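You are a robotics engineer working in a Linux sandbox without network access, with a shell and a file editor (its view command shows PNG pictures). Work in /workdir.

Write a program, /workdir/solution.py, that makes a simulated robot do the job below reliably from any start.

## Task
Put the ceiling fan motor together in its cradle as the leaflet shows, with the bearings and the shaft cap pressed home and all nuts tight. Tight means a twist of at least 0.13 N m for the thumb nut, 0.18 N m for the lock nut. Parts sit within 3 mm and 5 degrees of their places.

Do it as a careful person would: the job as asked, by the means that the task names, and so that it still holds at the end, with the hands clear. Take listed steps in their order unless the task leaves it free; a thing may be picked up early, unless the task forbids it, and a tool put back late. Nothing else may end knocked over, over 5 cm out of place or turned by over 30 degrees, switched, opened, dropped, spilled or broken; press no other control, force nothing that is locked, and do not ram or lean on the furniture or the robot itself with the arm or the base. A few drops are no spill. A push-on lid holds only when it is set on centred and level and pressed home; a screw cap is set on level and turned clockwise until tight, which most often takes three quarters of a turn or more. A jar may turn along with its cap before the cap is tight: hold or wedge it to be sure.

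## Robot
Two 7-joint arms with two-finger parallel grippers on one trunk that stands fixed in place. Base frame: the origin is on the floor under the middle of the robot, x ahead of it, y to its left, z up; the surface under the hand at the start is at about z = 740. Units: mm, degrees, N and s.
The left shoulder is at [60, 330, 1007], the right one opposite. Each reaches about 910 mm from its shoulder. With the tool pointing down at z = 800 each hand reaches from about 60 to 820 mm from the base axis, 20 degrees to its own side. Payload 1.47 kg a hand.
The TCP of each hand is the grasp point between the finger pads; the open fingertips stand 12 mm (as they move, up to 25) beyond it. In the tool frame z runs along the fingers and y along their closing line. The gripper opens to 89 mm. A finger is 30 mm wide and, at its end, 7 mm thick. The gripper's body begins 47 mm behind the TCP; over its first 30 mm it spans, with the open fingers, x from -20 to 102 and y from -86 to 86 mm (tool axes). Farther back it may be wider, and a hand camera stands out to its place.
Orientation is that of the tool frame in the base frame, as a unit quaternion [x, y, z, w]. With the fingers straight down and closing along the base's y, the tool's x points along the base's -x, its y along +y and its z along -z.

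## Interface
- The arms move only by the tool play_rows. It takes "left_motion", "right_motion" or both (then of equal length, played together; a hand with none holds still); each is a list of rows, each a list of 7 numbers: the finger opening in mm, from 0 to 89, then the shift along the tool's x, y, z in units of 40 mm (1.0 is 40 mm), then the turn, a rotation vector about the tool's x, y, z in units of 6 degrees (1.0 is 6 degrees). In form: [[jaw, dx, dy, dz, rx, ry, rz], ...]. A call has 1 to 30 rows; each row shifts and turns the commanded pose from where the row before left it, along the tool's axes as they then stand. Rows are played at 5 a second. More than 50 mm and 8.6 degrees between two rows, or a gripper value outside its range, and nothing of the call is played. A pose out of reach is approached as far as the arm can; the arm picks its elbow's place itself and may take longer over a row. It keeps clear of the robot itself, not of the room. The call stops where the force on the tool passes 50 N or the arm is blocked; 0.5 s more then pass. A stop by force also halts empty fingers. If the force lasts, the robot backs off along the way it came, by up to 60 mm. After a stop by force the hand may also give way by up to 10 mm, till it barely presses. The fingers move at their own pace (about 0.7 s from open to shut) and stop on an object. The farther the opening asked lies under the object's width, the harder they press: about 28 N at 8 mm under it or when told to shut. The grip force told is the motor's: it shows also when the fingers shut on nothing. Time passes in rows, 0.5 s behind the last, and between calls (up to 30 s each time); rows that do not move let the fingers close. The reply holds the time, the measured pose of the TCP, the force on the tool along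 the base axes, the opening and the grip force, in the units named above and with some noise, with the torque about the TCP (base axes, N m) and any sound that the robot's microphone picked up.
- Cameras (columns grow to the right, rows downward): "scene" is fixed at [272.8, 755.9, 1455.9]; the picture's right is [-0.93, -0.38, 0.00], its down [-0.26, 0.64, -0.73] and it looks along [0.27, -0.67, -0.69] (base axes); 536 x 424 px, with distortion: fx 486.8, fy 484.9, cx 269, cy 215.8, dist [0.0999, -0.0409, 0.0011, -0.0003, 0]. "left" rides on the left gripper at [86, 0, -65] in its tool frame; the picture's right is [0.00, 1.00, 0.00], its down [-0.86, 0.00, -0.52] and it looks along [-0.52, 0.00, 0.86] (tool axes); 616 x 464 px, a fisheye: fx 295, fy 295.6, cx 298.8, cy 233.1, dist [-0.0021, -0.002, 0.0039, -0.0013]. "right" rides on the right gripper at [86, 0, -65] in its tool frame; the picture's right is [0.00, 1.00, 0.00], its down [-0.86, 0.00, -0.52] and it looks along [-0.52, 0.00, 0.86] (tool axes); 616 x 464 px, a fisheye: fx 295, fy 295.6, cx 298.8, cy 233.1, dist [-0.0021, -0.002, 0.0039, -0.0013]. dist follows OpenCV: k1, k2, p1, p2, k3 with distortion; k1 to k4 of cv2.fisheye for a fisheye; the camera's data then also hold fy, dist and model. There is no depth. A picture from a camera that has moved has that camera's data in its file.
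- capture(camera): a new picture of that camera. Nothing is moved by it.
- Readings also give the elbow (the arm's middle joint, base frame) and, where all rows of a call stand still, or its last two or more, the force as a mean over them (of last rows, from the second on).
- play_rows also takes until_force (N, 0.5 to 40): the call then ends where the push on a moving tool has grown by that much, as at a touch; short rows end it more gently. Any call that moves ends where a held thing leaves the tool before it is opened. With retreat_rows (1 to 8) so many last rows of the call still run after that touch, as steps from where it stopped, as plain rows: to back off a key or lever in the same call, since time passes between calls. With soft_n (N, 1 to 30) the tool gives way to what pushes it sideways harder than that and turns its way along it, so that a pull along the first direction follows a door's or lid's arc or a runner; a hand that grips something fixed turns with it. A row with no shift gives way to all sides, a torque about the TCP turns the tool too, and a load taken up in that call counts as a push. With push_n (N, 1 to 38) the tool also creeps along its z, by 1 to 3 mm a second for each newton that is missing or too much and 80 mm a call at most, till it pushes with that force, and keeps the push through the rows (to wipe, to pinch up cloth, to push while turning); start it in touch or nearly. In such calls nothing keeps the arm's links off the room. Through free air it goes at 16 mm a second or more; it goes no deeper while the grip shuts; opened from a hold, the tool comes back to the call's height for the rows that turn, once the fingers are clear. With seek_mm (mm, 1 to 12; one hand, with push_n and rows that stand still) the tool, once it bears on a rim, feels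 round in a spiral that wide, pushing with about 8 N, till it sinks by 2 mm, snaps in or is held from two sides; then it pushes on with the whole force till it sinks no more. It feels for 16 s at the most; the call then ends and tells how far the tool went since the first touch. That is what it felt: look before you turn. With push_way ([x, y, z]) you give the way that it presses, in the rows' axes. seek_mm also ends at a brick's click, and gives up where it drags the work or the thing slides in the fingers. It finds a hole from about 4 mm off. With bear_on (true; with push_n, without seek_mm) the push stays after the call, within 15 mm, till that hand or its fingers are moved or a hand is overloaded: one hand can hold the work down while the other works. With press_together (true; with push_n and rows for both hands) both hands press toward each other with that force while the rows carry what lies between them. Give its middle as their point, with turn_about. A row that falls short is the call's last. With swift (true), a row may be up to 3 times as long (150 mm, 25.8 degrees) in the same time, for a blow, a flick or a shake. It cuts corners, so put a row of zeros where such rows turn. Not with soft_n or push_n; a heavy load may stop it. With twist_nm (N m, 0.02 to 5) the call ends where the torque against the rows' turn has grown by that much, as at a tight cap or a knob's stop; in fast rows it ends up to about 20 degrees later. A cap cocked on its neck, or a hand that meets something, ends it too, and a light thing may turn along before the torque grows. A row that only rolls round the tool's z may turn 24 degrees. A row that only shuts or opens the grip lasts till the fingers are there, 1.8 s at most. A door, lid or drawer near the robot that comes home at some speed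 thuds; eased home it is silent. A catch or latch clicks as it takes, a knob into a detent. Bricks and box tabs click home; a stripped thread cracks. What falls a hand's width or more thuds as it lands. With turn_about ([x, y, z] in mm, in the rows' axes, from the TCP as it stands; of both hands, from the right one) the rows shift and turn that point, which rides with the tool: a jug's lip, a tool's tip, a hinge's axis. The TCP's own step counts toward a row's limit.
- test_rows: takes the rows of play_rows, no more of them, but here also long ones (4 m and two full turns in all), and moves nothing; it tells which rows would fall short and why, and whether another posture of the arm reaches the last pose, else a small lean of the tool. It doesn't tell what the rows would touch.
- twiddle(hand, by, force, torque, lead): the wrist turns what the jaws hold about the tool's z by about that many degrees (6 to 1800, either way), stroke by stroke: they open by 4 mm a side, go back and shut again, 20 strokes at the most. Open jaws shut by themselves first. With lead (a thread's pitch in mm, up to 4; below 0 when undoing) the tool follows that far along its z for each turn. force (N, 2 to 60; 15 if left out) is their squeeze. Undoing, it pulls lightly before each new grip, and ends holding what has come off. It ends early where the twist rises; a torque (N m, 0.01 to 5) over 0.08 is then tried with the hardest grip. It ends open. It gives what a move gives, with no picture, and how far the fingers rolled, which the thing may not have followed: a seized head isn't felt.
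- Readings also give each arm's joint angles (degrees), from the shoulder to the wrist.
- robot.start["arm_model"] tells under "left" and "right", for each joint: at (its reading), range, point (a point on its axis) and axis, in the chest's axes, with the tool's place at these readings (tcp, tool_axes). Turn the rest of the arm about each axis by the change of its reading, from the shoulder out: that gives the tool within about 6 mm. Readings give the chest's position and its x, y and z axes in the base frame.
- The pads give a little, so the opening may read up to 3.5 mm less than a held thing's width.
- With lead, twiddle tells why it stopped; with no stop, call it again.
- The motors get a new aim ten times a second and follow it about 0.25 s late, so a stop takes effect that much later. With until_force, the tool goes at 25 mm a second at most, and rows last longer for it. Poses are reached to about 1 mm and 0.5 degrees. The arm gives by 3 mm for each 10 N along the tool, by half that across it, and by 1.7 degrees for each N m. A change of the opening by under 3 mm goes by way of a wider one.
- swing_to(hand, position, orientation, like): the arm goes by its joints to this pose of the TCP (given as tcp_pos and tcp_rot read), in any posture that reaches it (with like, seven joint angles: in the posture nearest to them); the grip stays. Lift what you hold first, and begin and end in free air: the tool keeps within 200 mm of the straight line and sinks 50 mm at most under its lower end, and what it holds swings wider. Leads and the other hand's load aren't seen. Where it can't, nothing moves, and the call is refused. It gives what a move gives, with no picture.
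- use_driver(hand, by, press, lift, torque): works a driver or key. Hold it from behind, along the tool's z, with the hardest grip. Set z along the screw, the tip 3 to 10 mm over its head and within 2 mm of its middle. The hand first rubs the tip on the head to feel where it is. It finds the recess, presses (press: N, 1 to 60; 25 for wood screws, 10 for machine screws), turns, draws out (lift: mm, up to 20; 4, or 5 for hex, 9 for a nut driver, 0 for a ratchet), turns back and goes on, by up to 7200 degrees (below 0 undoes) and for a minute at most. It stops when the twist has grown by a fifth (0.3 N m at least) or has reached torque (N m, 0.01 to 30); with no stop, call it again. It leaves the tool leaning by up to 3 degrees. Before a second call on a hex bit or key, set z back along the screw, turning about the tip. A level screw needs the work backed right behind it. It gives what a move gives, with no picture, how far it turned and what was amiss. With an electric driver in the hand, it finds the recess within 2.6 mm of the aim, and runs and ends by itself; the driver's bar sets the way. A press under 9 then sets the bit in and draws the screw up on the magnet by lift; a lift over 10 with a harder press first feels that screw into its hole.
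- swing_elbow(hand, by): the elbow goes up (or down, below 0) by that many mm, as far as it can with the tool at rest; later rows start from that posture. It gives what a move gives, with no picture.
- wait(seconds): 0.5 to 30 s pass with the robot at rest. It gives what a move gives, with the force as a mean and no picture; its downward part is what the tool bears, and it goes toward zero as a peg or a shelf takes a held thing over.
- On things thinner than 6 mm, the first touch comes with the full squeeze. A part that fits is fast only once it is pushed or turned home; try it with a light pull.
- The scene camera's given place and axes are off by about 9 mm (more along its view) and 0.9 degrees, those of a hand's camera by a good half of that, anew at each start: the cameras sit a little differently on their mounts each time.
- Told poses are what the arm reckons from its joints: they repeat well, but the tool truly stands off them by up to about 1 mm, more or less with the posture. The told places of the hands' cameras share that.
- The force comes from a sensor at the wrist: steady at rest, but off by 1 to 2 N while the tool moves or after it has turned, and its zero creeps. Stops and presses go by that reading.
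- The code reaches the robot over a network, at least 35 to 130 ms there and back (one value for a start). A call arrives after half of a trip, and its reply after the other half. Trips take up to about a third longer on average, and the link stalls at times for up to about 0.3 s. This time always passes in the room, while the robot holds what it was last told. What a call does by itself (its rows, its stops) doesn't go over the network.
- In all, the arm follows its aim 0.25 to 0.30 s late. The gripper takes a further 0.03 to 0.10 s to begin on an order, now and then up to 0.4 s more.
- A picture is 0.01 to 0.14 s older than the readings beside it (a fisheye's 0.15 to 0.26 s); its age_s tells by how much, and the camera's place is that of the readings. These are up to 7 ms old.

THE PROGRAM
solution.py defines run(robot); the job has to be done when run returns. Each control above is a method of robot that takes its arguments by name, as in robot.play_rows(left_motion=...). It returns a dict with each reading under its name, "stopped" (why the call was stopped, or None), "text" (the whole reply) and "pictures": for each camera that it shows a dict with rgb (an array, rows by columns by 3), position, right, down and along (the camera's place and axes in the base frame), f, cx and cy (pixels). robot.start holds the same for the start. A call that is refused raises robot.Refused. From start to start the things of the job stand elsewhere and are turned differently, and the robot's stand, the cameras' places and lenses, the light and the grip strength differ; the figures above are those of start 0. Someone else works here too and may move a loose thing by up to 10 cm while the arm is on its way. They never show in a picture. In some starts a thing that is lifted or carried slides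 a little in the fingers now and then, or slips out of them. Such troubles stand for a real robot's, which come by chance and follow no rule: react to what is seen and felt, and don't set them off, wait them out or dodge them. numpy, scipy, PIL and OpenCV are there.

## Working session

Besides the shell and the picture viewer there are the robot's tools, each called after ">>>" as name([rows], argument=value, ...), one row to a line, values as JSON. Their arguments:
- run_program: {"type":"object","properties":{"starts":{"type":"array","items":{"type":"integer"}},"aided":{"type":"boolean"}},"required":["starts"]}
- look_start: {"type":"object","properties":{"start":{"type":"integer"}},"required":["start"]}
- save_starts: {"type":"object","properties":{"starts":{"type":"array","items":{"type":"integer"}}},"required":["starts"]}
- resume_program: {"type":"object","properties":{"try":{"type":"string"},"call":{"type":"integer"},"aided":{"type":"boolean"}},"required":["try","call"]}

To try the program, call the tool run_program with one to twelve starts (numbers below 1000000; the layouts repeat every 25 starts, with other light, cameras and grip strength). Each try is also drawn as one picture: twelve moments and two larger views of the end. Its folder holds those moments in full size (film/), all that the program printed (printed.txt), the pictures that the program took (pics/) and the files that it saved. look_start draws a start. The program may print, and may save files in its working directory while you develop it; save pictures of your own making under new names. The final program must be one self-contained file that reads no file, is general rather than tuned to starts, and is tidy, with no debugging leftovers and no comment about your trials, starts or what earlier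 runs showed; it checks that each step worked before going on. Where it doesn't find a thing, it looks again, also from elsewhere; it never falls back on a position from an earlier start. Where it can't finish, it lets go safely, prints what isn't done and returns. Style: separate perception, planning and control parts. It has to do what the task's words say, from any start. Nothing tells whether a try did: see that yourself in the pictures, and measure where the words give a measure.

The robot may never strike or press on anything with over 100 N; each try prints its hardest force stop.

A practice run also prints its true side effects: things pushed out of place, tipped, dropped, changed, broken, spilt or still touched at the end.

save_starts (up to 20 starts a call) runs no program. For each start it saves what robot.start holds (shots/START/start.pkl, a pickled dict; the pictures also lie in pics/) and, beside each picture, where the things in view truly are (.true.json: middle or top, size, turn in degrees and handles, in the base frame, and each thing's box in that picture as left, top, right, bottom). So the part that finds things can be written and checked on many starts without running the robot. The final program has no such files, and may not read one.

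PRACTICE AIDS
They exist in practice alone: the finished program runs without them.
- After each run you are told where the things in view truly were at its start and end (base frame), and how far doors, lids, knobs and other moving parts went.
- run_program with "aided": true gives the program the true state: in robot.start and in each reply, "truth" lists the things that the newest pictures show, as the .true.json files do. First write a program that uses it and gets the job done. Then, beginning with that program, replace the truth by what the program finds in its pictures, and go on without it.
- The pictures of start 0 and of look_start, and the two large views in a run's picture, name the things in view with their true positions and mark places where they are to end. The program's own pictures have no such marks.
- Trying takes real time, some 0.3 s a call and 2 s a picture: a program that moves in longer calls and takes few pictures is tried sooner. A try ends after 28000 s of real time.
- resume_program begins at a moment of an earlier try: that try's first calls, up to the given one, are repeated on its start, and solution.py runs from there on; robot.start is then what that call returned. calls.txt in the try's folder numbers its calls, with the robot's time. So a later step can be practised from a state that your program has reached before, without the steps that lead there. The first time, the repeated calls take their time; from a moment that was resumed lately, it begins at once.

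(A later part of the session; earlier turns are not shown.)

```bash
cd /workdir && cat src/00_head.py src/10_models.py src/12_kinds.py
```

```text
"""Assembles the ceiling fan motor in its cradle, in the order of the leaflet.

Lengths are in mm, angles in degrees, forces in N. A pose is a 4 x 4 matrix in the base frame.
The file runs from the models over perception, planning and control to the task itself.
"""
import re
from contextlib import suppress
from copy import copy
from dataclasses import dataclass
from functools import cached_property, lru_cache
from itertools import product

import cv2
import numpy as np
from scipy import ndimage
from scipy.spatial.transform import Rotation

X, Y, Z = np.eye(3)
TABLE = 740.0
SIDES = {"left": 1, "right": -1}


# ======================================================================================
# Geometry
# ======================================================================================

def frame(position=(0, 0, 0), rotation=np.eye(3)):
    pose = np.eye(4)
    pose[:3, :3], pose[:3, 3] = rotation, position
    return pose


def rotation(vector):
    """The rotation matrix of a rotation vector in degrees."""
    return cv2.Rodrigues(np.radians(np.asarray(vector, float)))[0]


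def rotation_vector(matrix):
    return Rotation.from_matrix(matrix[:3, :3]).as_rotvec(degrees=True)


def upright(x, y, z, yaw=0.0):
    return frame((x, y, z), rotation(Z * yaw))


def inverse(pose):
    return frame(-pose[:3, 3] @ pose[:3, :3], pose[:3, :3].T)


def transform(pose, points):
    return np.asarray(points, float) @ pose[:3, :3].T + pose[:3, 3]


def shifted(pose, offset):
    return frame(offset) @ pose


def turned(pose, vector, pivot):
    """The pose turned by a rotation vector about a point, both in the base frame."""
    matrix = rotation(vector)
    return frame(pivot - matrix @ pivot, matrix) @ pose


def place_of(pose):
    return pose[:3, 3].copy()


def bearing(vector):
    return float(np.degrees(np.arctan2(vector[1], vector[0])))


def heading(angle):
    return np.array([np.cos(np.radians(angle)), np.sin(np.radians(angle)), 0.0])


def yaw_of(pose):
    return bearing(pose[:3, 0])


def tilt_of(pose):
    return float(np.degrees(np.arccos(np.clip(pose[2, 2], -1, 1))))


def wrap(angle, period=360.0):
    return (angle + period / 2) % period - period / 2


def span(a, b):
    """The level distance between two points."""
    return float(np.hypot(a[0] - b[0], a[1] - b[1]))


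def unit(vectors):
    return vectors / (np.linalg.norm(vectors, axis=-1, keepdims=True) + 1e-12)


def raised(pose, height):
    return shifted(pose, height * Z)


def pointing_down(yaw, lean=0.0):
    """A tool rotation with a level closing line. The lean lifts the camera and points the fingers its way."""
    return rotation(Z * yaw) @ rotation(Y * (180 + lean))


def hand_yaw(pose):
    """The part of a tool's rotation that is a turn about the vertical, as pointing_down takes it."""
    turn = pose[:3, :3] @ pointing_down(0).T
    return float(np.degrees(np.arctan2(turn[1, 0] - turn[0, 1], turn[0, 0] + turn[1, 1])))


# ======================================================================================
# Models: the shapes of the parts and of the hand
# ======================================================================================

def circle_points(radius, z, centre=(0, 0), pitch=2.5):
    """Points on a level circle, and its tangents there."""
    angles = np.linspace(0, 2 * np.pi, int(np.clip(2 * np.pi * radius / pitch, 20, 100)), endpoint=False)
    cos, sin, zero = np.cos(angles), np.sin(angles), np.zeros_like(angles)
    return np.c_[centre[0] + radius * cos, centre[1] + radius * sin, z + zero], np.c_[-sin, cos, zero]


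def line_points(a, b, pitch=2.0):
    a, b = np.array(a, float), np.array(b, float)
    count = max(2, int(np.linalg.norm(b - a) / pitch))
    return a + np.outer((np.arange(count) + 0.5) / count, b - a), np.tile(unit(b - a), (count, 1))


@dataclass
class Tube:
    """An upright tube. rims names those that show as edges: top, bore, foot, and the side's outline."""
    bore: float
    radius: float
    low: float
    high: float
    at: tuple = (0.0, 0.0)
    rims: str = "top bore foot side"

    def edges(self):
        circles = (("top", self.radius, self.high), ("bore", self.bore, self.high), ("foot", self.radius, self.low))
        return [circle_points(r, z, self.at) for name, r, z in circles if name in self.rims and r > 0]

    def outline(self, eye):
        distance = span(eye, self.at)
        if "side" not in self.rims or distance < 1.5 * self.radius:
            return []
        middle, half = bearing(eye[:2] - self.at), np.degrees(np.arccos(self.radius / distance))
        feet = [self.radius * heading(middle + sign * half) + (*self.at, 0) for sign in (-1, 1)]
        return [line_points(foot + self.low * Z, foot + self.high * Z) for foot in feet]

    def surface(self, pitch):
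        """Points that cover the underside."""
        radii = np.linspace(0, self.radius, 2 + int(self.radius / pitch))
        return np.vstack([circle_points(radius, self.low, self.at, pitch)[0] for radius in radii])

    def column(self):
        return *self.at, self.bore, self.radius, self.high

    def hides(self, points, rays, slack):
        ends = (np.array([[self.low + slack], [self.high - slack]]) - points[:, 2]) / rays[:, 2]
        first, last = np.maximum(ends.min(0), 0), np.minimum(ends.max(0), 1)
        start, way = points[:, :2] - self.at, rays[:, :2]
        nearest = np.clip(-(start * way).sum(1) / (way * way).sum(1), first, last)
        inner, *outer = (np.linalg.norm(start + t[:, None] * way, axis=1) for t in (nearest, first, last))
        in_wall = np.maximum(*outer) > self.bore + slack if self.bore else True
        return (first < last) & (inner < self.radius - slack) & in_wall


@dataclass
class Box:
    """A box along the axes. rims names the edges that show: those of the top and the upright ones."""
    low: tuple
    high: tuple
    rims: str = "top side"

    def edges(self):
        (x0, y0, z0), (x1, y1, z1) = self.low, self.high
        corners = [(x0, y0), (x1, y0), (x1, y1), (x0, y1)]
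        top = [line_points((*corners[i - 1], z1), (*corners[i], z1)) for i in range(4)]
        sides = [line_points((*corner, z0), (*corner, z1)) for corner in corners]
        return top * ("top" in self.rims) + sides * ("side" in self.rims)

    def outline(self, eye):
        return []

    def surface(self, pitch):
        ticks = [np.linspace(a, b, 2 + int((b - a) / pitch)) for a, b in zip(self.low, self.high)]
        points = np.stack(np.meshgrid(*ticks), -1).reshape(-1, 3)
        return points[(np.isclose(points, self.low) | np.isclose(points, self.high)).any(1)]

    def column(self):
        return *np.add(self.low, self.high)[:2] / 2, 0, span(self.low, self.high) / 2, self.high[2]

    def hides(self, points, rays, slack):
        ends = np.array([np.add(self.low, slack) - points, np.subtract(self.high, slack) - points]) / rays
        return np.maximum(ends.min(0).max(1), 0) < np.minimum(ends.max(0).min(1), 1)


class Shape:
    """Solids, further edges drawn on them, and rings (radius, z, colour) of what they look like."""

    def __init__(self, *solids, marks=(), paint=()):
        self.solids, self.paint = solids, paint
        self.marks = list(marks)

    @cached_property
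    def fixed(self):
        return [edge for solid in self.solids for edge in solid.edges()] + self.marks

    def edges(self, eye):
        pieces = self.fixed + [line for solid in self.solids for line in solid.outline(eye)]
        return np.vstack([piece[0] for piece in pieces]), np.vstack([piece[1] for piece in pieces])

    def hides(self, points, eye, slack):
        rays = eye - points + 1e-6
        return np.any([solid.hides(points, rays, slack) for solid in self.solids], axis=0)


def rings(*pairs):
    return [circle_points(radius, z) for radius, z in pairs]


def rectangle(x0, x1, y0, y1, z):
    return Box((x0, y0, z), (x1, y1, z), "top").edges()


LUG_RADIUS = 75.0
LUGS = [tuple(LUG_RADIUS * heading(angle)[:2]) for angle in (0, 120, 240)]
HOLDER_RADIUS = 28.3

BASE_SHAPE = Shape(
    Tube(61.4, 64.8, 18, 29.4, rims="top bore"), Tube(49, 61.4, 4, 21.2, rims="bore"),
    Tube(16.3, 20.8, 4, 12, rims="top bore"), *[Tube(0, 2.5, 30, 46, at, "side") for at in LUGS],
    marks=[line_points(*transform(upright(0, 0, 29.4, angle), [(65, 13 * side, 0), (82, 6 * side, 0)]), 1.2)
           for angle in (0, 120, 240) for side in (-1, 1)],
    paint=[(63, 29.4, "cream"), (35, 4, "steel")])
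RED_SHAPE = Shape(Tube(6.2, 15.9, 0.7, 9.7), marks=rings((9, 10), (13, 10)), paint=[(11, 10, "red")])
RING_SHAPE = Shape(Tube(47.1, 59.7, 1.2, 15.7), paint=[(53.5, 16, "steel")])
STATOR_SHAPE = Shape(
    Tube(0, 6, 0, 12.5, rims=""), Tube(0, 46, 12.8, 30.4), Tube(0, 7.4, 32, 68.7, rims="top side"),
    Tube(0, 5, 68, 96, rims="side"), Tube(0, 3.9, 96, 149.3, rims="side"),
    marks=rings((41.5, 34.5), (21.5, 33), (3.2, 149.8)), paint=[(32, 36, "copper")])
SHAFT_TIP_SHAPE = Shape(Tube(0, 3.9, -24, -0.7, rims="side"), marks=rings((3.2, -0.2)))
BLUE_SHAPE = Shape(Tube(7.65, 17.4, 0.8, 10.7), marks=rings((10, 11), (14.6, 11)), paint=[(12.3, 11, "blue")])
COVER_SHAPE = Shape(
    Tube(0, 64.4, 0, 12, rims="top"), Tube(0, 52, 12, 18, rims=""), Tube(0, 40, 18, 25, rims=""),
    Tube(0, 21.2, 25, 39), *[Tube(2.9, 8.7, 0, 5.7, at, "top bore") for at in LUGS],
    marks=rings((35.6, 25), (39.1, 25), (7.5, 40.3)), paint=[(14, 40, "cream"), (30, 25, "cream"), (52, 19, "cream")])
THUMB_SHAPE = Shape(Tube(0, 6, 0.2, 13, rims="foot side"), Tube(2.4, 9.5, 12.8, 24.8),
                    paint=[(6, 25, "brass"), (9.5, 18, "brass")])
CARRIER_SHAPE = Shape(
    Tube(0, 51.8, 0, 3.3, rims="top"), Tube(5, 11, 3.5, 16.2), Tube(14.3, 15.9, 3.5, 11.3, (-HOLDER_RADIUS, 0), "top bore foot"),
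    marks=rectangle(19.6, 37.1, -15.8, 15.8, 10.3) + rectangle(18.3, 38.4, -17.1, 17.1, 10.3), paint=[(48, 3, "slate")])
LOCK_SHAPE = Shape(Tube(4.8, 11.7, 1, 13.6), paint=[(8.5, 14, "steel"), (11.7, 7, "shaded steel")])
TERMINAL_SHAPE = Shape(Box((-8, -15, 0), (8, 15, 24)), paint=[(6, 24, "orange")])
CAPACITOR_SHAPE = Shape(Tube(0, 13.5, 0, 44.6), marks=rings((11.8, 45), (13.5, 36.3), (13.5, 12)),
                        paint=[(7, 45, "black")])
CANOPY_SHAPE = Shape(
    Tube(0, 50, 0, 47.5), Tube(0, 45.6, 47.5, 53.4, rims="top"), Tube(0, 17.6, 53.2, 67.5), marks=rings((4.2, 69.2)),
    paint=[(11, 69, "cream"), (32, 53, "cream"), (50, 28, "cream")])
CAP_SHAPE = Shape(Tube(0, 9.7, 0.6, 12.6), paint=[(6, 14, "black"), (9.7, 7, "black")])


def fingertip(opening):
    """How far the fingertips stand beyond the TCP; they swing on an arc as they open."""
    return np.sqrt(56.0 ** 2 - ((opening - 17) / 2) ** 2) - 30.9


def finger_boxes(opening):
    tip, half, knuckle = fingertip(opening), opening / 2, 58.4 + 0.31 * opening
    links = ((15, half, half + 7.5, tip - 18, tip), (15, half, half + 10, tip - 38, tip - 18),
             (16, half, half + 22, tip - 55, tip - 38), (17, max(0.6 * half, 12), knuckle, -80, tip - 55))
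    return [Box((-wide, low, near), (wide, high, far)) for wide, inner, outer, near, far in links
            for low, high in ((inner, outer), (-outer, -inner))]


PALM = Box((-25, -55, -120), (38, 55, -47))
HAND_FITTINGS = (Box((75, -20, -95), (112, 20, -58)), Box((36, -15, -122), (95, 15, -95)),
                 Box((-62, -35, -115), (-25, 35, -75)), Box((-42, -42, -260), (42, 42, -120)))


def hand_shape(opening):
    """What of the hand its own camera sees, in the tool frame."""
    return Shape(PALM, *finger_boxes(opening))


@lru_cache(maxsize=None)
def hand_points(opening, pitch):
    """Points on the surface of the hand, in the tool frame."""
    return np.vstack([box.surface(pitch) for box in (PALM, *finger_boxes(opening), *HAND_FITTINGS)])


LEANS = (0, 15, 28, 40)


@dataclass
class Hold:
    """How a part is held. Heights are above its foot.

    width: the opening on it. contact: where the pads' contact should begin. lowest: the lowest
    a fingertip may go. aside: how far the held wall lies off the axis, along the closing line.
    yaws: the hand's yaws in the part's frame, if they aren't free.
    """
    width: float
    contact: float
    lowest: float
    leans: tuple = LEANS
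    aside: float = 0.0
    yaws: tuple = ()


@dataclass(eq=False)
class Kind:
    """A kind of part. period is the turn after which it looks the same, 0 if it is round."""
    name: str
    shape: Shape
    radius: float
    height: float
    hold: Hold = None
    period: float = 0.0
    floors: tuple = (TABLE,)


BASE = Kind("bottom cover", BASE_SHAPE, 84, 46, period=120, floors=(TABLE + 8,))
RED = Kind("red bearing", RED_SHAPE, 16, 10, Hold(31.9, 5, 2.5))
RING = Kind("rotor ring", RING_SHAPE, 60, 16, Hold(14.9, 3, 2, aside=53.5))
STATOR = Kind("stator", STATOR_SHAPE, 46, 150, Hold(7.9, 122, 118), floors=(TABLE + 10, TABLE))
BLUE = Kind("blue bearing", BLUE_SHAPE, 17.5, 11, Hold(34, 5, 2, leans=(38,)))
COVER = Kind("top cover", COVER_SHAPE, 84, 40, Hold(43.5, 30.5, 27.2, leans=(38,)), period=120)
THUMB = Kind("thumb nut", THUMB_SHAPE, 10, 25, Hold(19.2, 13, 9))
CARRIER = Kind("carrier", CARRIER_SHAPE, 52, 16, Hold(21, 8, 5.5, yaws=(0, 180)), period=360)
LOCK = Kind("lock nut", LOCK_SHAPE, 12, 14, Hold(23.5, 4, 2))
TERMINAL = Kind("terminal block", TERMINAL_SHAPE, 17, 24, Hold(29.8, 11, 10.5, yaws=(0, 180)), period=180)
CAPACITOR = Kind("capacitor", CAPACITOR_SHAPE, 13.5, 45, Hold(26.4, 29, 27))
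CANOPY = Kind("canopy", CANOPY_SHAPE, 51, 69, Hold(35.5, 56, 55.3))
CAP = Kind("shaft cap", CAP_SHAPE, 10, 14, Hold(19.9, 4, 2.5))


@dataclass
class Thread:
    """How a nut is tightened: the twist to reach in N m, and the fingertips' height above its foot at home."""
    pitch: float
    torque: float
    tips: float


THREADS = {THUMB: Thread(0.8, 0.18, 18), LOCK: Thread(1.5, 0.24, 4)}

# How the nearly shut fingertips stand on the parts that are pressed home.
PRESSES = {RED: Hold(10, 10, 10, leans=(0,)), BLUE: Hold(20, 11, 11, leans=(38,)), CAP: Hold(4, 14, 14, leans=(0,))}


@dataclass(eq=False)
class Seat:
    """Where a part belongs: by which part it is placed, where in that one's frame, and at what height.

    The heights are those of the foot above the table. rest: where it lies once let go. entry: where it
    first meets its seat or the shaft. stop: what it has to get under while held. home: where it ends.
    """
    kind: Kind
    on: Kind
    entry: float
    stop: float
    rest: float
    home: float
    at: tuple = (0.0, 0.0)
    over_shaft: bool = False


SEATS = (
    Seat(RED, BASE, 21, 17.3, 12, 12),
    Seat(RING, BASE, 39, 36.5, 30, 30),
    Seat(STATOR, BASE, 35, 17, 14, 14),
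    Seat(BLUE, STATOR, 164, 57, 54, 54, over_shaft=True),
    Seat(COVER, BASE, 136, 41, 38, 38, over_shaft=True),
    *[Seat(THUMB, COVER, 54, 51, 48, 43, at) for at in LUGS],
    Seat(CARRIER, STATOR, 164, 89, 83, 83, over_shaft=True),
    Seat(LOCK, STATOR, 164, 112, 108, 99, over_shaft=True),
    Seat(TERMINAL, CARRIER, 95, 89, 86, 86, (HOLDER_RADIUS, 0)),
    Seat(CAPACITOR, CARRIER, 96, 89, 86, 86, (-HOLDER_RADIUS, 0)),
    Seat(CANOPY, STATOR, 115, 89, 86, 86, over_shaft=True),
    Seat(CAP, CANOPY, 164, 161, 155, 155),
)
CARRIER_YAW = 90.0

# Ranges of log(red / green), log(blue / green) and log(green), each less that of the table.
COLOURS = {
    "table": ((-0.03, 0.03), (-0.03, 0.02), (-0.7, 0.4)),
    "black": ((-0.02, 0.09), (-0.01, 0.10), (-2.5, -0.55)),
    "blue": ((-0.45, -0.05), (0.25, 0.90), (-1.2, 0.1)),
    "brass": ((0.04, 0.33), (-0.80, -0.22), (-1.2, 0.8)),
    "copper": ((0.35, 0.90), (-0.55, -0.12), (-1.4, 0.0)),
    "cream": ((0.05, 0.16), (-0.26, -0.08), (-0.5, 0.8)),
    "orange": ((0.28, 0.80), (-0.95, -0.30), (-0.7, 0.4)),
    "red": ((0.35, 1.30), (-0.14, 0.05), (-1.4, 0.1)),
    "slate": ((-0.01, 0.04), (0.045, 0.10), (-0.6, 0.25)),
    "steel": ((0.04, 0.20), (-0.02, 0.06), (-0.9, 0.8)),
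    "shaded steel": ((-0.04, 0.14), (-0.04, 0.05), (-1.4, -0.2)),
}
```

```bash
cd /workdir && cat src/60_task.py
```

```text
# ======================================================================================
# The task
# ======================================================================================

ATTEMPTS = 5


class Assembly:
    """The steps of the leaflet."""

    def __init__(self, cell):
        self.cell = cell

    def step(self, seat):
        """Puts the next part in its seat and makes it fast."""
        part = self.persist(self.install, seat)
        if seat.kind in PRESSES:
            self.persist(self.press_home, seat, part)
        elif seat.kind is THUMB:
            self.persist(self.tighten_thumb_nut, seat, part)
        elif seat.kind is LOCK:
            self.persist(self.tighten_lock_nut, seat, part)

    def persist(self, action, seat, *more):
        for attempt in range(ATTEMPTS):
            try:
                return action(seat, *more, attempt)
            except Setback as setback:
                print(f"{seat.kind.name}: {setback}")
                if attempt == ATTEMPTS - 1 or isinstance(setback, Lost):
                    raise
                self.cell.withdraw()
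                if isinstance(setback, Missing) and not more:
                    self.cell.search(seat.kind)

    def goal(self, seat, height):
        return seat_pose(seat, self.cell.assembled(seat.on).pose, height)

    def choices(self, seat):
        """The (transfer, part) that would fill a seat, the best first."""
        cell, goal = self.cell, self.goal(seat, seat.rest)
        found = [(way, part) for part in cell.loose if part.kind is seat.kind
                 for way in cell.planner.transfers(part, goal, TABLE + seat.stop, seat.kind.hold.leans)]
        return sorted(found, key=lambda choice: choice[0].cost)

    def install(self, seat, attempt):
        cell = self.cell
        parts = [part for part in cell.loose if part.kind is seat.kind]
        if not parts:
            raise (Lost if attempt > 1 else Missing)("no such part is to be seen")
        if not (choices := self.choices(seat)):
            cell.relocate(parts[0])
            if not (choices := self.choices(seat)):
                raise Setback("no hand can take it to its seat")
        way, part = choices[min(2 * attempt, len(choices) - 1)]
        arm = cell.engage(way.side)
        cell.pick(arm, part, way.hand)
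        arm.sounds.clear()
        if not any(self.insert(arm, seat, way.turn) for _ in range(3)):
            raise Setback("it does not go into its seat")
        cell.release(arm)
        part.pose = self.goal(seat, seat.rest) @ upright(0, 0, 0, way.turn)
        cell.built.append(part)
        try:
            self.confirm(arm, part)
        except Setback:
            cell.built.remove(part)
            cell.loose.append(part)
            raise
        return part

    def insert(self, arm, seat, turn):
        """Looks at the seat and lowers the load into it; tells whether it got there."""
        cell, spin = self.cell, upright(0, 0, 0, turn)
        load, reference = cell.loads[arm.side], cell.assembled(BASE if seat.on is STATOR else seat.on)
        hover = cell.planner.clear_of_all(self.goal(seat, seat.entry) @ spin @ inverse(load.grip), cell.burden(arm))
        cell.travel(arm, hover)
        targets = [reference.body] + ([shaft_tip(cell.assembled(STATOR))] if seat.over_shaft else [])
        views = cell.sight(arm, hover, targets, cell.bodies())
        cell.regard_load(arm, views)
        held = [Body(seat.kind.shape, view.hand.pose @ load.grip) for view in views]
        views = [view.masked(body) for view, body in zip(views, held)]
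        seen = sharpen(reference, views, cell.bodies(reference))
        level = seen[2, 3] - reference.pose[2, 3]
        reference.pose, reference.witness, mouth = raised(seen, -level), arm.side, None
        if seat.over_shaft:
            stator = cell.assembled(STATOR)
            foot = place_of(seen) + (stator.place[2] - reference.place[2]) * Z
            stator.pose = raised(stator_seen(stator, foot, views, cell.bodies(stator)), -level)
            mouth = place_of(shaft_tip(stator).pose)
        goal = raised(self.goal(seat, seat.rest), level) @ spin
        poses = way_down(seat, goal, place_of(goal) if mouth is None else mouth)
        return self.lower(arm, seat, poses, TABLE + seat.stop + level)

    def lower(self, arm, seat, poses, stop):
        """Lowers the load through its poses, feeling for the way where it meets something."""
        grip, offset, seeks = self.cell.loads[arm.side].grip, np.zeros(3), 0
        hand = inverse(grip)

        def foot():
            return place_of(arm.pose @ grip)

        arm.move(raised(poses[0], max(0, foot()[2] - poses[0][2, 3])) @ hand)
        arm.touch(poses[0] @ hand, stride=5)
        arm.settle(poses[0] @ hand, place_of(grip))
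        for pose in poses[1:]:
            while foot()[2] > pose[2, 3] + 1 and arm.touch(shifted(pose, offset) @ hand) and foot()[2] > stop:
                stuck, seeks = foot(), seeks + 1
                arm.press(5)
                if foot()[2] > stuck[2] - 2 and seat.kind is COVER and stuck[2] < stop + 17:
                    self.swivel_onto_studs(arm, foot)
                    hand = inverse(pose) @ shifted(arm.pose, place_of(pose) - foot())
                if foot()[2] > stuck[2] - 2:
                    arm.press(7, seek_mm=3)
                arm.ease_off()
                if foot()[2] > max(stuck[2] - 1.5, stop) or seeks > 3:
                    return False
                offset += (foot() - stuck) * (1, 1, 0)
        arm.press(10 if seat.kind in PRESSES else 5)
        return foot()[2] < stop

    def swivel_onto_studs(self, arm, foot):
        """Turns the cover a little to and fro, with a light push, until its holes take the studs."""
        start = foot()
        for angle in (0.7, -0.7, -0.7, -0.7, 0.7, 0.7, 0.7, 0.7):
            poses = [turned(arm.pose, Z * angle * share, start) for share in np.linspace(0, 1, 5)]
            arm.press(5, [rows_along(pair, arm.jaw, 8)[0] for pair in zip(poses, poses[1:])] + arm.still(2))
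            if foot()[2] < start[2] - 2:
                break

    def confirm(self, arm, part):
        """Rises from a part that has been let go, and checks by sight that it lies in its place."""
        cell = self.cell
        cell.rise(arm)
        others = cell.bodies(part)
        seen = inspect(part, cell.sight(arm, arm.pose, [part.body], others), others)
        if seen.merit < 0.15:
            raise Missing("it is not to be seen in its seat")
        part.pose, part.witness = upright(*seen.place[:2], part.place[2], yaw_of(seen.pose)), arm.side

    def reach_in(self, arm, part, tool, opening):
        """Brings a hand down to a pose at a part of the assembly, by its own sight. Returns that pose as corrected."""
        offset = place_of(tool) - part.place
        arm.open(opening)
        self.cell.travel(arm, raised(tool, 30))
        if part.witness != arm.side:
            self.confirm(arm, part)
            tool = frame(part.place + offset, tool[:3, :3])
        arm.settle(raised(tool, 25))
        if arm.touch(tool, 5, 4):
            raise Setback("the hand met something on its way down")
        arm.settle(tool)
        return tool

    def press_home(self, seat, part, attempt):
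        """Presses a part with the fingertips, unless it was heard to snap home while held."""
        cell, hold = self.cell, PRESSES[seat.kind]
        busy = next((arm for arm in cell.arms.values() if arm.side not in cell.parked), None)
        if busy and busy.sounds[-1:] == ["snap"] and seat.kind is not RED:
            return
        stances = cell.planner.stances(part.pose, hold, [part])
        if not stances:
            raise Setback("no hand can press on it")
        _, side, tool = min(stances, key=lambda stance: stance[0] + sum(gap(cell.arms[stance[1]].pose, stance[2])) / 100)
        arm = cell.engage(side)
        tool = raised(self.reach_in(arm, part, raised(tool, 9), hold.width), -9)
        arm.touch(raised(tool, -3))
        arm.press(18 + 4 * attempt)
        proud = arm.pose[2, 3] - tool[2, 3]
        arm.ease_off()
        cell.rise(arm)
        if abs(proud) > 2 and arm.sounds[-1:] != ["snap"]:
            raise Setback("it does not go home")

    def nut_stance(self, seat, nut):
        """The hand's pose for turning a nut, at any yaw."""
        height = TABLE + seat.home + THREADS[seat.kind].tips + fingertip(seat.kind.hold.width)
        return frame((*nut.place[:2], height), pointing_down(0))

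    def aim(self, arm, kind, pose):
        """Rolls the open hand about a nut, to a pose."""
        roll = self.cell.kinematics[arm.side].roll
        arm.jaw = kind.hold.width + 8
        arm.roll(roll(arm.pose) - roll(pose), arm.pose[2, 3] - pose[2, 3])
        arm.settle(pose, tolerance=0.8)

    def stroke(self, arm, seat, nut, first, angle):
        """Turns a nut by one stroke, which ends where it gets hard. Returns the angle turned."""
        thread, roll = THREADS[seat.kind], self.cell.kinematics[arm.side].roll
        self.aim(arm, seat.kind, first)
        arm.jaw = 0
        arm.roll(angle, thread.pitch * angle / 360, twist_nm=0.7 * thread.torque)
        if abs(arm.opening - seat.kind.hold.width) > 2.5:
            raise Setback("the nut is not between the fingers")
        turn = roll(first) - roll(arm.pose)
        nut.pose = raised(nut.pose, -np.clip(thread.pitch * turn / 360, 0, nut.place[2] - TABLE - seat.home))
        return turn

    def wrench(self, arm, kind, first, angle, patience):
        """Turns a nut with the hardest grip; tells whether it resisted with its torque twice in a row."""
        resisted = 0
        while resisted < 2 and patience > 0:
            self.aim(arm, kind, first)
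            if arm.twiddle(angle, THREADS[kind].torque, THREADS[kind].pitch):
                resisted += 1
            else:
                resisted, patience = 0, patience - 1
        return resisted == 2

    def tighten_thumb_nut(self, seat, nut, attempt):
        cell, stance = self.cell, self.nut_stance(seat, nut)
        outward = bearing(nut.place - cell.assembled(BASE).place)
        strokes = {side: cell.planner.stroke(side, stance, outward) for side in SIDES}
        side = max(SIDES, key=lambda side: strokes[side][1] - 25 * (side in cell.parked))
        first, angle = strokes[side]
        arm = cell.engage(side)
        first = self.reach_in(arm, nut, first, THUMB.hold.width + 10)
        left = 360 * (nut.place[2] - TABLE - seat.home + 1) / THREADS[THUMB].pitch
        while left > 0:
            left -= max(self.stroke(arm, seat, nut, first, angle), 30)
            if (arm.stopped or left <= 0) and self.wrench(arm, THUMB, first, 50, 1):
                nut.pose = raised(nut.pose, TABLE + seat.home - nut.place[2])
                return self.confirm(arm, nut)
        raise Setback("it does not get tight")

    def carrier_yaw(self, arm):
        """Looks at the carrier from over the lock nut, and comes back down."""
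        cell, carrier, low = self.cell, self.cell.assembled(CARRIER), arm.pose
        arm.open(LOCK.hold.width + 8)
        arm.move(raised(low, 45), 15)
        seen = recognise(carrier, [cell.look(arm)], cell.bodies(carrier), 2)
        carrier.pose = upright(*carrier.place, yaw_of(seen.pose))
        arm.touch(low, 5, 5)
        return yaw_of(seen.pose)

    def turn_carrier(self, arm, seat, nut, first, angle, wanted, period, tolerance):
        """Spins the stator by the lock nut until the carrier has a yaw. With a short period only clockwise."""
        for _ in range(12):
            off = wrap(self.carrier_yaw(arm) - wanted, period)
            if abs(off) < tolerance:
                return
            off = off % period if period < 360 else off
            start = first if off > 0 else turned(first, -Z * min(angle, 5 - off), place_of(first))
            self.stroke(arm, seat, nut, start, np.clip(off + 0.4 * np.sign(off), -angle, angle))
        raise Setback("the carrier does not turn into place")

    def tighten_lock_nut(self, seat, nut, attempt):
        """Runs the nut down, then tightens it while the other hand keeps the carrier and the stator from turning."""
        cell, stance, carrier = self.cell, self.nut_stance(seat, nut), self.cell.assembled(CARRIER)
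        brakes = cell.planner.brakes(carrier)
        if not brakes:
            raise Setback("no hand can hold the carrier")
        _, side, facing, rim = brakes[min(attempt, len(brakes) - 1)]
        arm, brake = cell.engage(other_side(side)), cell.arms[side]
        first, angle = cell.planner.stroke(arm.side, stance)
        first = self.reach_in(arm, nut, first, LOCK.hold.width + 10)
        left = 360 * (nut.place[2] - TABLE - seat.home) / THREADS[LOCK].pitch + 100
        while left > 0:
            left -= max(self.stroke(arm, seat, nut, first, angle), 30)
        self.turn_carrier(arm, seat, nut, first, angle, facing + 90, 180, 10)
        beside = frame(place_of(first), pointing_down(facing + 20))
        self.aim(arm, LOCK, beside)
        brake.open(0)
        outside = shifted(rim, 110 * heading(facing) + 60 * Z)
        cell.travel(brake, outside)
        try:
            brake.move(raised(rim, 15), 15)
            brake.settle(raised(rim, 15), tolerance=0.8)
            brake.touch(raised(rim, -5))
            brake.press(14, bear_on=True)
            tight = self.wrench(arm, LOCK, beside, 40, 8)
        finally:
            brake.follow([raised(rim, 20), outside], 15)
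            cell.park(brake)
        if not tight:
            raise Setback("it does not get tight")
        self.turn_carrier(arm, seat, nut, first, angle, CARRIER_YAW, 360, 1.3)
        self.confirm(arm, nut)


def run(robot):
    cell, todo = Cell(robot), list(SEATS)
    try:
        cell.get_acquainted()
        while todo:
            Assembly(cell).step(todo[0])
            todo.pop(0)
    except Setback as setback:
        print(f"Stopped, as {setback}. Not done: {', '.join(seat.kind.name for seat in todo)}.")
    try:
        cell.withdraw()
    except Setback as setback:
        print(f"The hands could not be taken away, as {setback}.")
```

```bash
cd /workdir && cat src/40_arm.py src/50_cell.py
```

```text
# ======================================================================================
# Control: one arm
# ======================================================================================

class Setback(Exception):
    """A step has not gone as planned."""


class Missing(Setback):
    """A part is not where it was thought to be."""


class Lost(Setback):
    """A part has been searched for in vain."""


def rows_along(poses, jaw, stride):
    """Rows of even length, at most stride mm and 8 degrees each, through a chain of poses."""
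    legs = [(place_of(b) - place_of(a), rotation_vector(b[:3, :3] @ a[:3, :3].T)) for a, b in zip(poses, poses[1:])]
    lengths = [max(np.linalg.norm(shift) / stride, np.linalg.norm(turn) / 8, 1e-6) for shift, turn in legs]
    ends, rows, last = np.cumsum(lengths), [], poses[0]
    for time in np.linspace(0, ends[-1], int(np.ceil(ends[-1])) + 1)[1:]:
        leg = min(np.searchsorted(ends, time), len(legs) - 1)
        shift, turn = np.array(legs[leg]) * (1 - (ends[leg] - time) / lengths[leg])
        pose = frame(place_of(poses[leg]) + shift, rotation(turn) @ poses[leg][:3, :3])
        step, last = inverse(last) @ pose, pose
        rows.append([jaw, *place_of(step) / 40, *rotation_vector(step) / 6])
    return rows


def gap(pose, goal, point=(0, 0, 0)):
    """How far a point that rides with the tool is from its goal, and how far the tool is turned from it."""
    return (np.linalg.norm(transform(pose, point) - transform(goal, point)),
            np.linalg.norm(rotation_vector(inverse(pose) @ goal)))


class Arm:
    """Moves one arm from its measured pose, and keeps its last readings."""
    COMPLIANCE = 0.5

    def __init__(self, robot, side):
        self.robot, self.side = robot, side
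        self.mount, self.held_width, self.sounds = np.eye(4), None, []
        self.read(robot.start)
        self.jaw = min(self.opening, 89)

    def read(self, reply):
        position, quaternion = reply[self.side + "_tcp_pos"], reply[self.side + "_tcp_rot"]
        self.pose = frame(position, Rotation.from_quat(quaternion).as_matrix())
        self.opening, self.force = reply[self.side + "_opening"], np.array(reply[self.side + "_force"])
        self.joints = np.array(reply[self.side + "_joint angles"])
        self.stopped, self.text = reply["stopped"] or "", reply["text"]
        self.sounds += re.findall(r"\b(snap|pop)\b", self.text)
        if self.held_width and self.opening < 0.6 * self.held_width:
            self.held_width = None
            raise Missing("the part slipped out of the fingers")

    def call(self, control, **arguments):
        try:
            self.read(getattr(self.robot, control)(**arguments))
        except self.robot.Refused as refusal:
            raise Setback(f"{control} was refused: {refusal}") from refusal

    def play(self, rows, **options):
        for first in range(0, len(rows), 30):
            motion = np.array(rows[first:first + 30], float).tolist()
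            self.call("play_rows", **{self.side + "_motion": motion}, **options)
            if self.stopped or "out of reach" in self.text:
                break

    def still(self, count):
        return [[self.jaw, 0, 0, 0, 0, 0, 0]] * count

    def look(self):
        """A view from the hand's camera, once the arm is at rest."""
        self.call("wait", seconds=0.5)
        picture = self.robot.capture(camera=self.side)["pictures"][self.side]
        return View(picture, self.mount, Body(hand_shape(self.opening), self.pose))

    def swing(self, pose, joints):
        self.call("swing_to", hand=self.side, position=place_of(pose).tolist(),
                  orientation=Rotation.from_matrix(pose[:3, :3]).as_quat().tolist(), like=joints.tolist())

    def follow(self, poses, stride=None):
        """Goes through the poses in free air."""
        self.play(rows_along([self.pose, *poses], self.jaw, stride or (20 if self.held_width else 35)) + self.still(1))
        distance, angle = gap(self.pose, poses[-1])
        if distance > 9 or angle > 4:
            raise Setback(f"the {self.side} arm fell short by {distance:.0f} mm: {self.stopped or 'out of reach'}")

    def move(self, pose, stride=None):
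        self.follow([pose], stride)

    def settle(self, pose, point=(0, 0, 0), tolerance=0.5):
        """Goes to a near pose and works off what the arm stands off it, as felt at a point of the tool."""
        for _ in range(4):
            here = transform(self.pose, point)
            shift, turn = transform(pose, point) - here, rotation_vector(pose[:3, :3] @ self.pose[:3, :3].T)
            turn *= np.linalg.norm(turn) > tolerance + 0.15
            if np.linalg.norm(shift * (1, 1, 0.4)) < tolerance and not turn.any():
                break
            share = 1 if np.linalg.norm(shift) > 2.5 else 0.7
            goal = shifted(turned(self.pose, share * turn, here), share * shift)
            self.play(rows_along([self.pose, goal], self.jaw, 8) + self.still(1))

    def touch(self, pose, force=4, stride=2):
        """Goes toward a pose until it meets something; tells whether it did."""
        self.play(rows_along([self.pose, pose], self.jaw, stride), until_force=force)
        return bool(self.stopped)

    def press(self, force, rows=None, **options):
        """Pushes straight down, through the rows if any are given."""
        self.play(rows or self.still(8), push_n=force, push_way=(-Z @ self.pose[:3, :3]).tolist(), **options)

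    def ease_off(self):
        """Takes back a push, so that the hand stays where it is when it lets go."""
        level = self.pose[2, 3]
        for _ in range(4):
            if self.force[2] < 2.5 or self.pose[2, 3] > level + 0.7:
                break
            self.play(rows_along([self.pose, raised(self.pose, self.COMPLIANCE * self.force[2])], self.jaw, 8))

    def open(self, opening):
        self.jaw, self.held_width = min(opening, 89), None
        self.play(self.still(2))

    def grasp(self, width):
        """Shuts the fingers on a thing of that width."""
        self.open(0)
        if abs(self.opening - width) > 2.5:
            found = self.opening
            self.open(width + APPROACH_PLAY)
            raise Missing(f"the fingers shut to {found:.1f} mm instead of {width:.1f} mm")
        self.held_width = width

    def roll(self, angle, advance=0.0, **options):
        """Rolls about the tool's z, clockwise as seen from above, and advances along it."""
        count = int(abs(angle) / 20.01) + 1
        self.play(self.still(1) + [[self.jaw, 0, 0, advance / 40 / count, 0, 0, angle / 6 / count]] * count, **options)

    def twiddle(self, angle, torque, pitch):
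        """Turns the nut between the fingers; tells whether it resisted with that torque."""
        self.held_width = None
        self.call("twiddle", hand=self.side, by=angle, torque=torque, lead=pitch)
        self.jaw = self.opening
        return "rose to the torque" in self.text


# ======================================================================================
# Control: both arms at the table
# ======================================================================================

SURVEYS = (
    [(420, 370, 180), (690, 370, 180), (690, 120, 180), (420, 120, 180)],
    [(400, 250, 120), (560, 460, 130), (660, 250, 230), (580, 40, 220)],
)


def other_side(side):
    return "right" if side == "left" else "left"


def high_pose(side, x, y, yaw):
    """A pose well above everything, with the camera looking straight down. y and yaw are those of the left hand."""
    return frame((x, SIDES[side] * y, 1030), pointing_down(SIDES[side] * yaw, 31))


def home_pose(side):
    """Beside the work. The upper arm stands upright here, so that the posture can change with the hand at rest."""
    return frame((535, SIDES[side] * 480, 1010), pointing_down(180))


@dataclass
class Load:
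    """A part in a hand: its pose in the tool frame, how that first looked, and where it was taken from."""
    part: Part
    grip: np.ndarray
    first_look: np.ndarray
    source: np.ndarray


class Cell:
    """Knows what stands where, and takes the hands about among it."""

    def __init__(self, robot):
        start = robot.start
        chest = frame(start["chest position"], np.array(start["chest axes"]).T)
        self.kinematics = {side: Kinematics(start["arm_model"][side], chest) for side in SIDES}
        self.arms = {side: Arm(robot, side) for side in SIDES}
        self.loose, self.built, self.relief = [], [], Relief([], [])
        self.loads, self.cameras, self.parked = dict.fromkeys(SIDES), {}, set()

    @property
    def planner(self):
        return Planner(self.kinematics, Room(self.relief, self.loose + self.built))

    def bodies(self, *without):
        return [part.body for part in self.built if part not in without]

    def assembled(self, kind):
        return next(part for part in self.built if part.kind is kind)

    def burden(self, arm):
        load = self.loads[arm.side]
        return burden(arm.jaw) if load is None else burden(arm.opening, load.part, load.grip)

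    def look(self, arm):
        self.cameras[arm.side] = arm.look()
        return self.cameras[arm.side]

    def swing_home(self, arm):
        """Brings an arm that is well above everything into its usual posture beside the work."""
        home = home_pose(arm.side)
        arm.swing(home, self.kinematics[arm.side].solve(home)[0])
        self.parked.add(arm.side)

    def park(self, arm):
        if arm.side not in self.parked:
            self.travel(arm, home_pose(arm.side))
            self.swing_home(arm)

    def engage(self, side):
        """The arm of that side, once the other one is out of its way and its own elbow is in order."""
        arm = self.arms[side]
        self.park(self.arms[other_side(side)])
        if abs(arm.joints[2]) > 65:
            self.park(arm)
        return arm

    def rise(self, arm):
        """Goes straight up until the hand is clear of what is near."""
        arm.move(self.planner.clear_of_all(arm.pose, self.burden(arm)), 15)

    def travel(self, arm, goal):
        """Goes up, across and down to a pose. A load is carried low, an empty hand high."""
        floors = (TABLE + 20,) if self.loads[arm.side] else (TABLE + 150, TABLE + 90, TABLE + 50)
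        routes = (self.planner.route(arm.side, arm.pose, goal, self.burden(arm), floor) for floor in floors)
        route = next(filter(None, routes), None)
        if route is None:
            raise Setback(f"the {arm.side} hand has no clear way")
        self.parked.discard(arm.side)
        for poses in (route[:1], route[1:], [goal]):
            if len(poses) > 1 or gap(arm.pose, poses[0])[0] > 3:
                arm.follow(poses)

    def tour(self, side, poses):
        """Views from poses that are well above everything."""
        arm, views = self.engage(side), []
        self.park(arm)
        arm.jaw, home = 89, home_pose(side)
        self.parked.discard(side)
        for pose in poses:
            arm.move(pose)
            views.append(self.look(arm))
        arm.follow([raised(arm.pose, max(home[2, 3] - arm.pose[2, 3], 0)), home])
        self.swing_home(arm)
        return views

    def overview(self, survey):
        return {side: self.tour(side, [high_pose(side, *stop) for stop in survey]) for side in SIDES}

    def circle(self, side, centre):
        """Views of a point from several sides."""
        camera, kinematics, poses = self.cameras[side], self.kinematics[side], []
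        for turn, lean in ((0, 31), (-90, 20), (0, 0), (90, 20)):
            tool = frame(rotation=pointing_down(kinematics.easy_yaw(centre) + turn, lean))
            aimed = tool @ inverse(camera.hand.pose) @ camera.told
            hit = place_of(aimed) + aimed[:3, 2] * (centre[2] - (TABLE + 200) - aimed[2, 3]) / aimed[2, 2]
            inward = unit((kinematics.shoulder - centre) * (1, 1, 0))
            choices = (shifted(tool, centre - hit + distance * inward) for distance in range(0, 150, 20))
            poses += [pose for pose in choices if kinematics.strain(pose) < np.inf][:1]
        return self.tour(side, poses)

    def get_acquainted(self):
        """Finds the cradle, corrects the cameras' mounts on it, and finds the parts."""
        for arm in self.arms.values():
            self.swing_home(arm)
        for survey in SURVEYS:
            views = self.overview(survey)
            bases = [base for side in SIDES for base in find_parts(views[side], [BASE], least=0.18)]
            if bases:
                break
        else:
            raise Setback("the bottom cover is not to be seen")
        base = max(bases, key=lambda part: part.merit)
        for side in SIDES:
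            circle = self.circle(side, base.place + 29 * Z)
            base.pose = calibrate(circle, [base.body], 30)[0].pose
            views[side] += circle
        everything = views["left"] + views["right"]
        marks = find_parts(everything, [RED, RING, BLUE, COVER, CARRIER, CANOPY], [base])
        for side in SIDES:
            base.pose = calibrate(views[side], [part.body for part in [base, *marks]], 9)[0].pose
        self.built = [base]
        self.take_stock(everything)

    def take_stock(self, views):
        wanted = [seat.kind for seat in SEATS[len(self.built) - 1:]]
        self.loose = find_parts(views, wanted, self.built)
        self.relief = Relief(views, self.loose + self.built)

    def search(self, kind):
        """Looks the table over anew, from further places if the kind of part doesn't turn up."""
        views = []
        for survey in SURVEYS:
            views += sum(self.overview(survey).values(), [])
            self.take_stock(views)
            if any(part.kind is kind for part in self.loose):
                break

    def sight(self, arm, hover, targets, others):
        """Two views of bodies in the assembly, from either side of a hovering pose, at which the hand ends."""
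        load, camera = self.loads[arm.side], self.cameras[arm.side]

        def worth(tool):
            view = camera.seen_from(tool)
            held = [Body(load.part.kind.shape, tool @ load.grip)] if load else []
            hiding = [[body for body in others + held if body.shape is not target.shape] for target in targets]
            return np.prod([len(view.edges(*pair)[0]) + 1 for pair in zip(targets, hiding)])

        views, back = [], []
        for lookout in self.planner.lookouts(arm.side, hover, self.burden(arm), worth):
            above = raised(hover, lookout[2, 3] - hover[2, 3])
            arm.follow([*back, above, lookout])
            views.append(self.look(arm))
            back = [above]
        arm.follow([*back, hover])
        return views

    def pick(self, arm, part, hand):
        """Takes a part with the tool at the pose hand in its frame."""
        kind, others = part.kind, self.bodies()
        arm.open(kind.hold.width + APPROACH_PLAY)
        self.travel(arm, raised(part.pose @ hand, LOOK_RISE))
        views = [self.look(arm)]
        seen = recognise(part, views, others)
        if seen.merit < 0.22:
            raise Missing(f"the {kind.name} is not where it was")
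        part.pose = seen.pose
        arm.move(raised(part.pose @ hand, 25), 15)
        arm.settle(raised(part.pose @ hand, 25))
        if arm.touch(raised(part.pose @ hand, 3), 5, 4):
            raise Missing(f"the hand met something at the {kind.name}")
        views.append(self.look(arm))
        if merit(part.body, views[1:], others) < 0.12 and recognise(part, views[1:], others, 3).merit < 0.2:
            raise Missing(f"the {kind.name} is not between the fingers")
        part.pose = sharpen(part, views, others)
        arm.settle(part.pose @ hand)
        arm.grasp(kind.hold.width)
        view = self.look(arm)
        part.pose = fit(part.body, [view], ON_TABLE, others).pose
        grip = inverse(arm.pose) @ part.pose
        self.loose.remove(part)
        self.loads[arm.side] = Load(part, grip, grip_seen(kind, grip, [view]), part.pose)
        arm.move(raised(arm.pose, 20), 7)

    def regard_load(self, arm, views):
        """Takes note of how the load has moved in the fingers since it was last seen."""
        load = self.loads[arm.side]
        now = grip_seen(load.part.kind, load.first_look, views)
        load.grip, load.first_look = now @ inverse(load.first_look) @ load.grip, now

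    def release(self, arm):
        """Lets go of the load and rises clear of it. Returns the part, at the pose where it was let go."""
        load = self.loads[arm.side]
        arm.ease_off()
        load.part.pose = arm.pose @ load.grip
        self.loads[arm.side] = None
        arm.open(load.part.kind.hold.width + RELEASE_PLAY)
        return load.part

    def put_back(self, arm):
        """Sets the load down where it was taken from, or else right below."""
        load = self.loads[arm.side]
        tool = load.source @ inverse(load.grip)
        try:
            self.travel(arm, raised(tool, 22))
            arm.settle(raised(tool, 14), place_of(load.grip))
        except Missing:
            raise
        except Setback:
            tool = raised(arm.pose, tool[2, 3] - arm.pose[2, 3])
        arm.touch(raised(tool, -4))
        part = self.release(arm)
        part.pose = upright(*part.place[:2], load.source[2, 3], yaw_of(part.pose))
        self.loose.append(part)

    def relocate(self, part):
        """Moves a part to an open place."""
        for spot in self.planner.open_places(part):
            for way in self.planner.transfers(part, spot, TABLE, LEANS)[:1]:
                arm = self.engage(way.side)
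                self.pick(arm, part, way.hand)
                self.loads[arm.side].source = spot @ upright(0, 0, 0, way.turn)
                return self.put_back(arm)
        raise Missing(f"no hand can take the {part.kind.name}")

    def withdraw(self):
        """After a setback: frees the hands and takes them out of the way."""
        for arm in self.arms.values():
            if arm.held_width and self.loads[arm.side]:
                with suppress(Missing):
                    self.put_back(arm)
            self.loads[arm.side] = None
            if arm.jaw == 0:
                arm.open(arm.opening + RELEASE_PLAY)
        for arm in self.arms.values():
            try:
                self.park(arm)
            except Setback:
                self.swing_home(arm)
```

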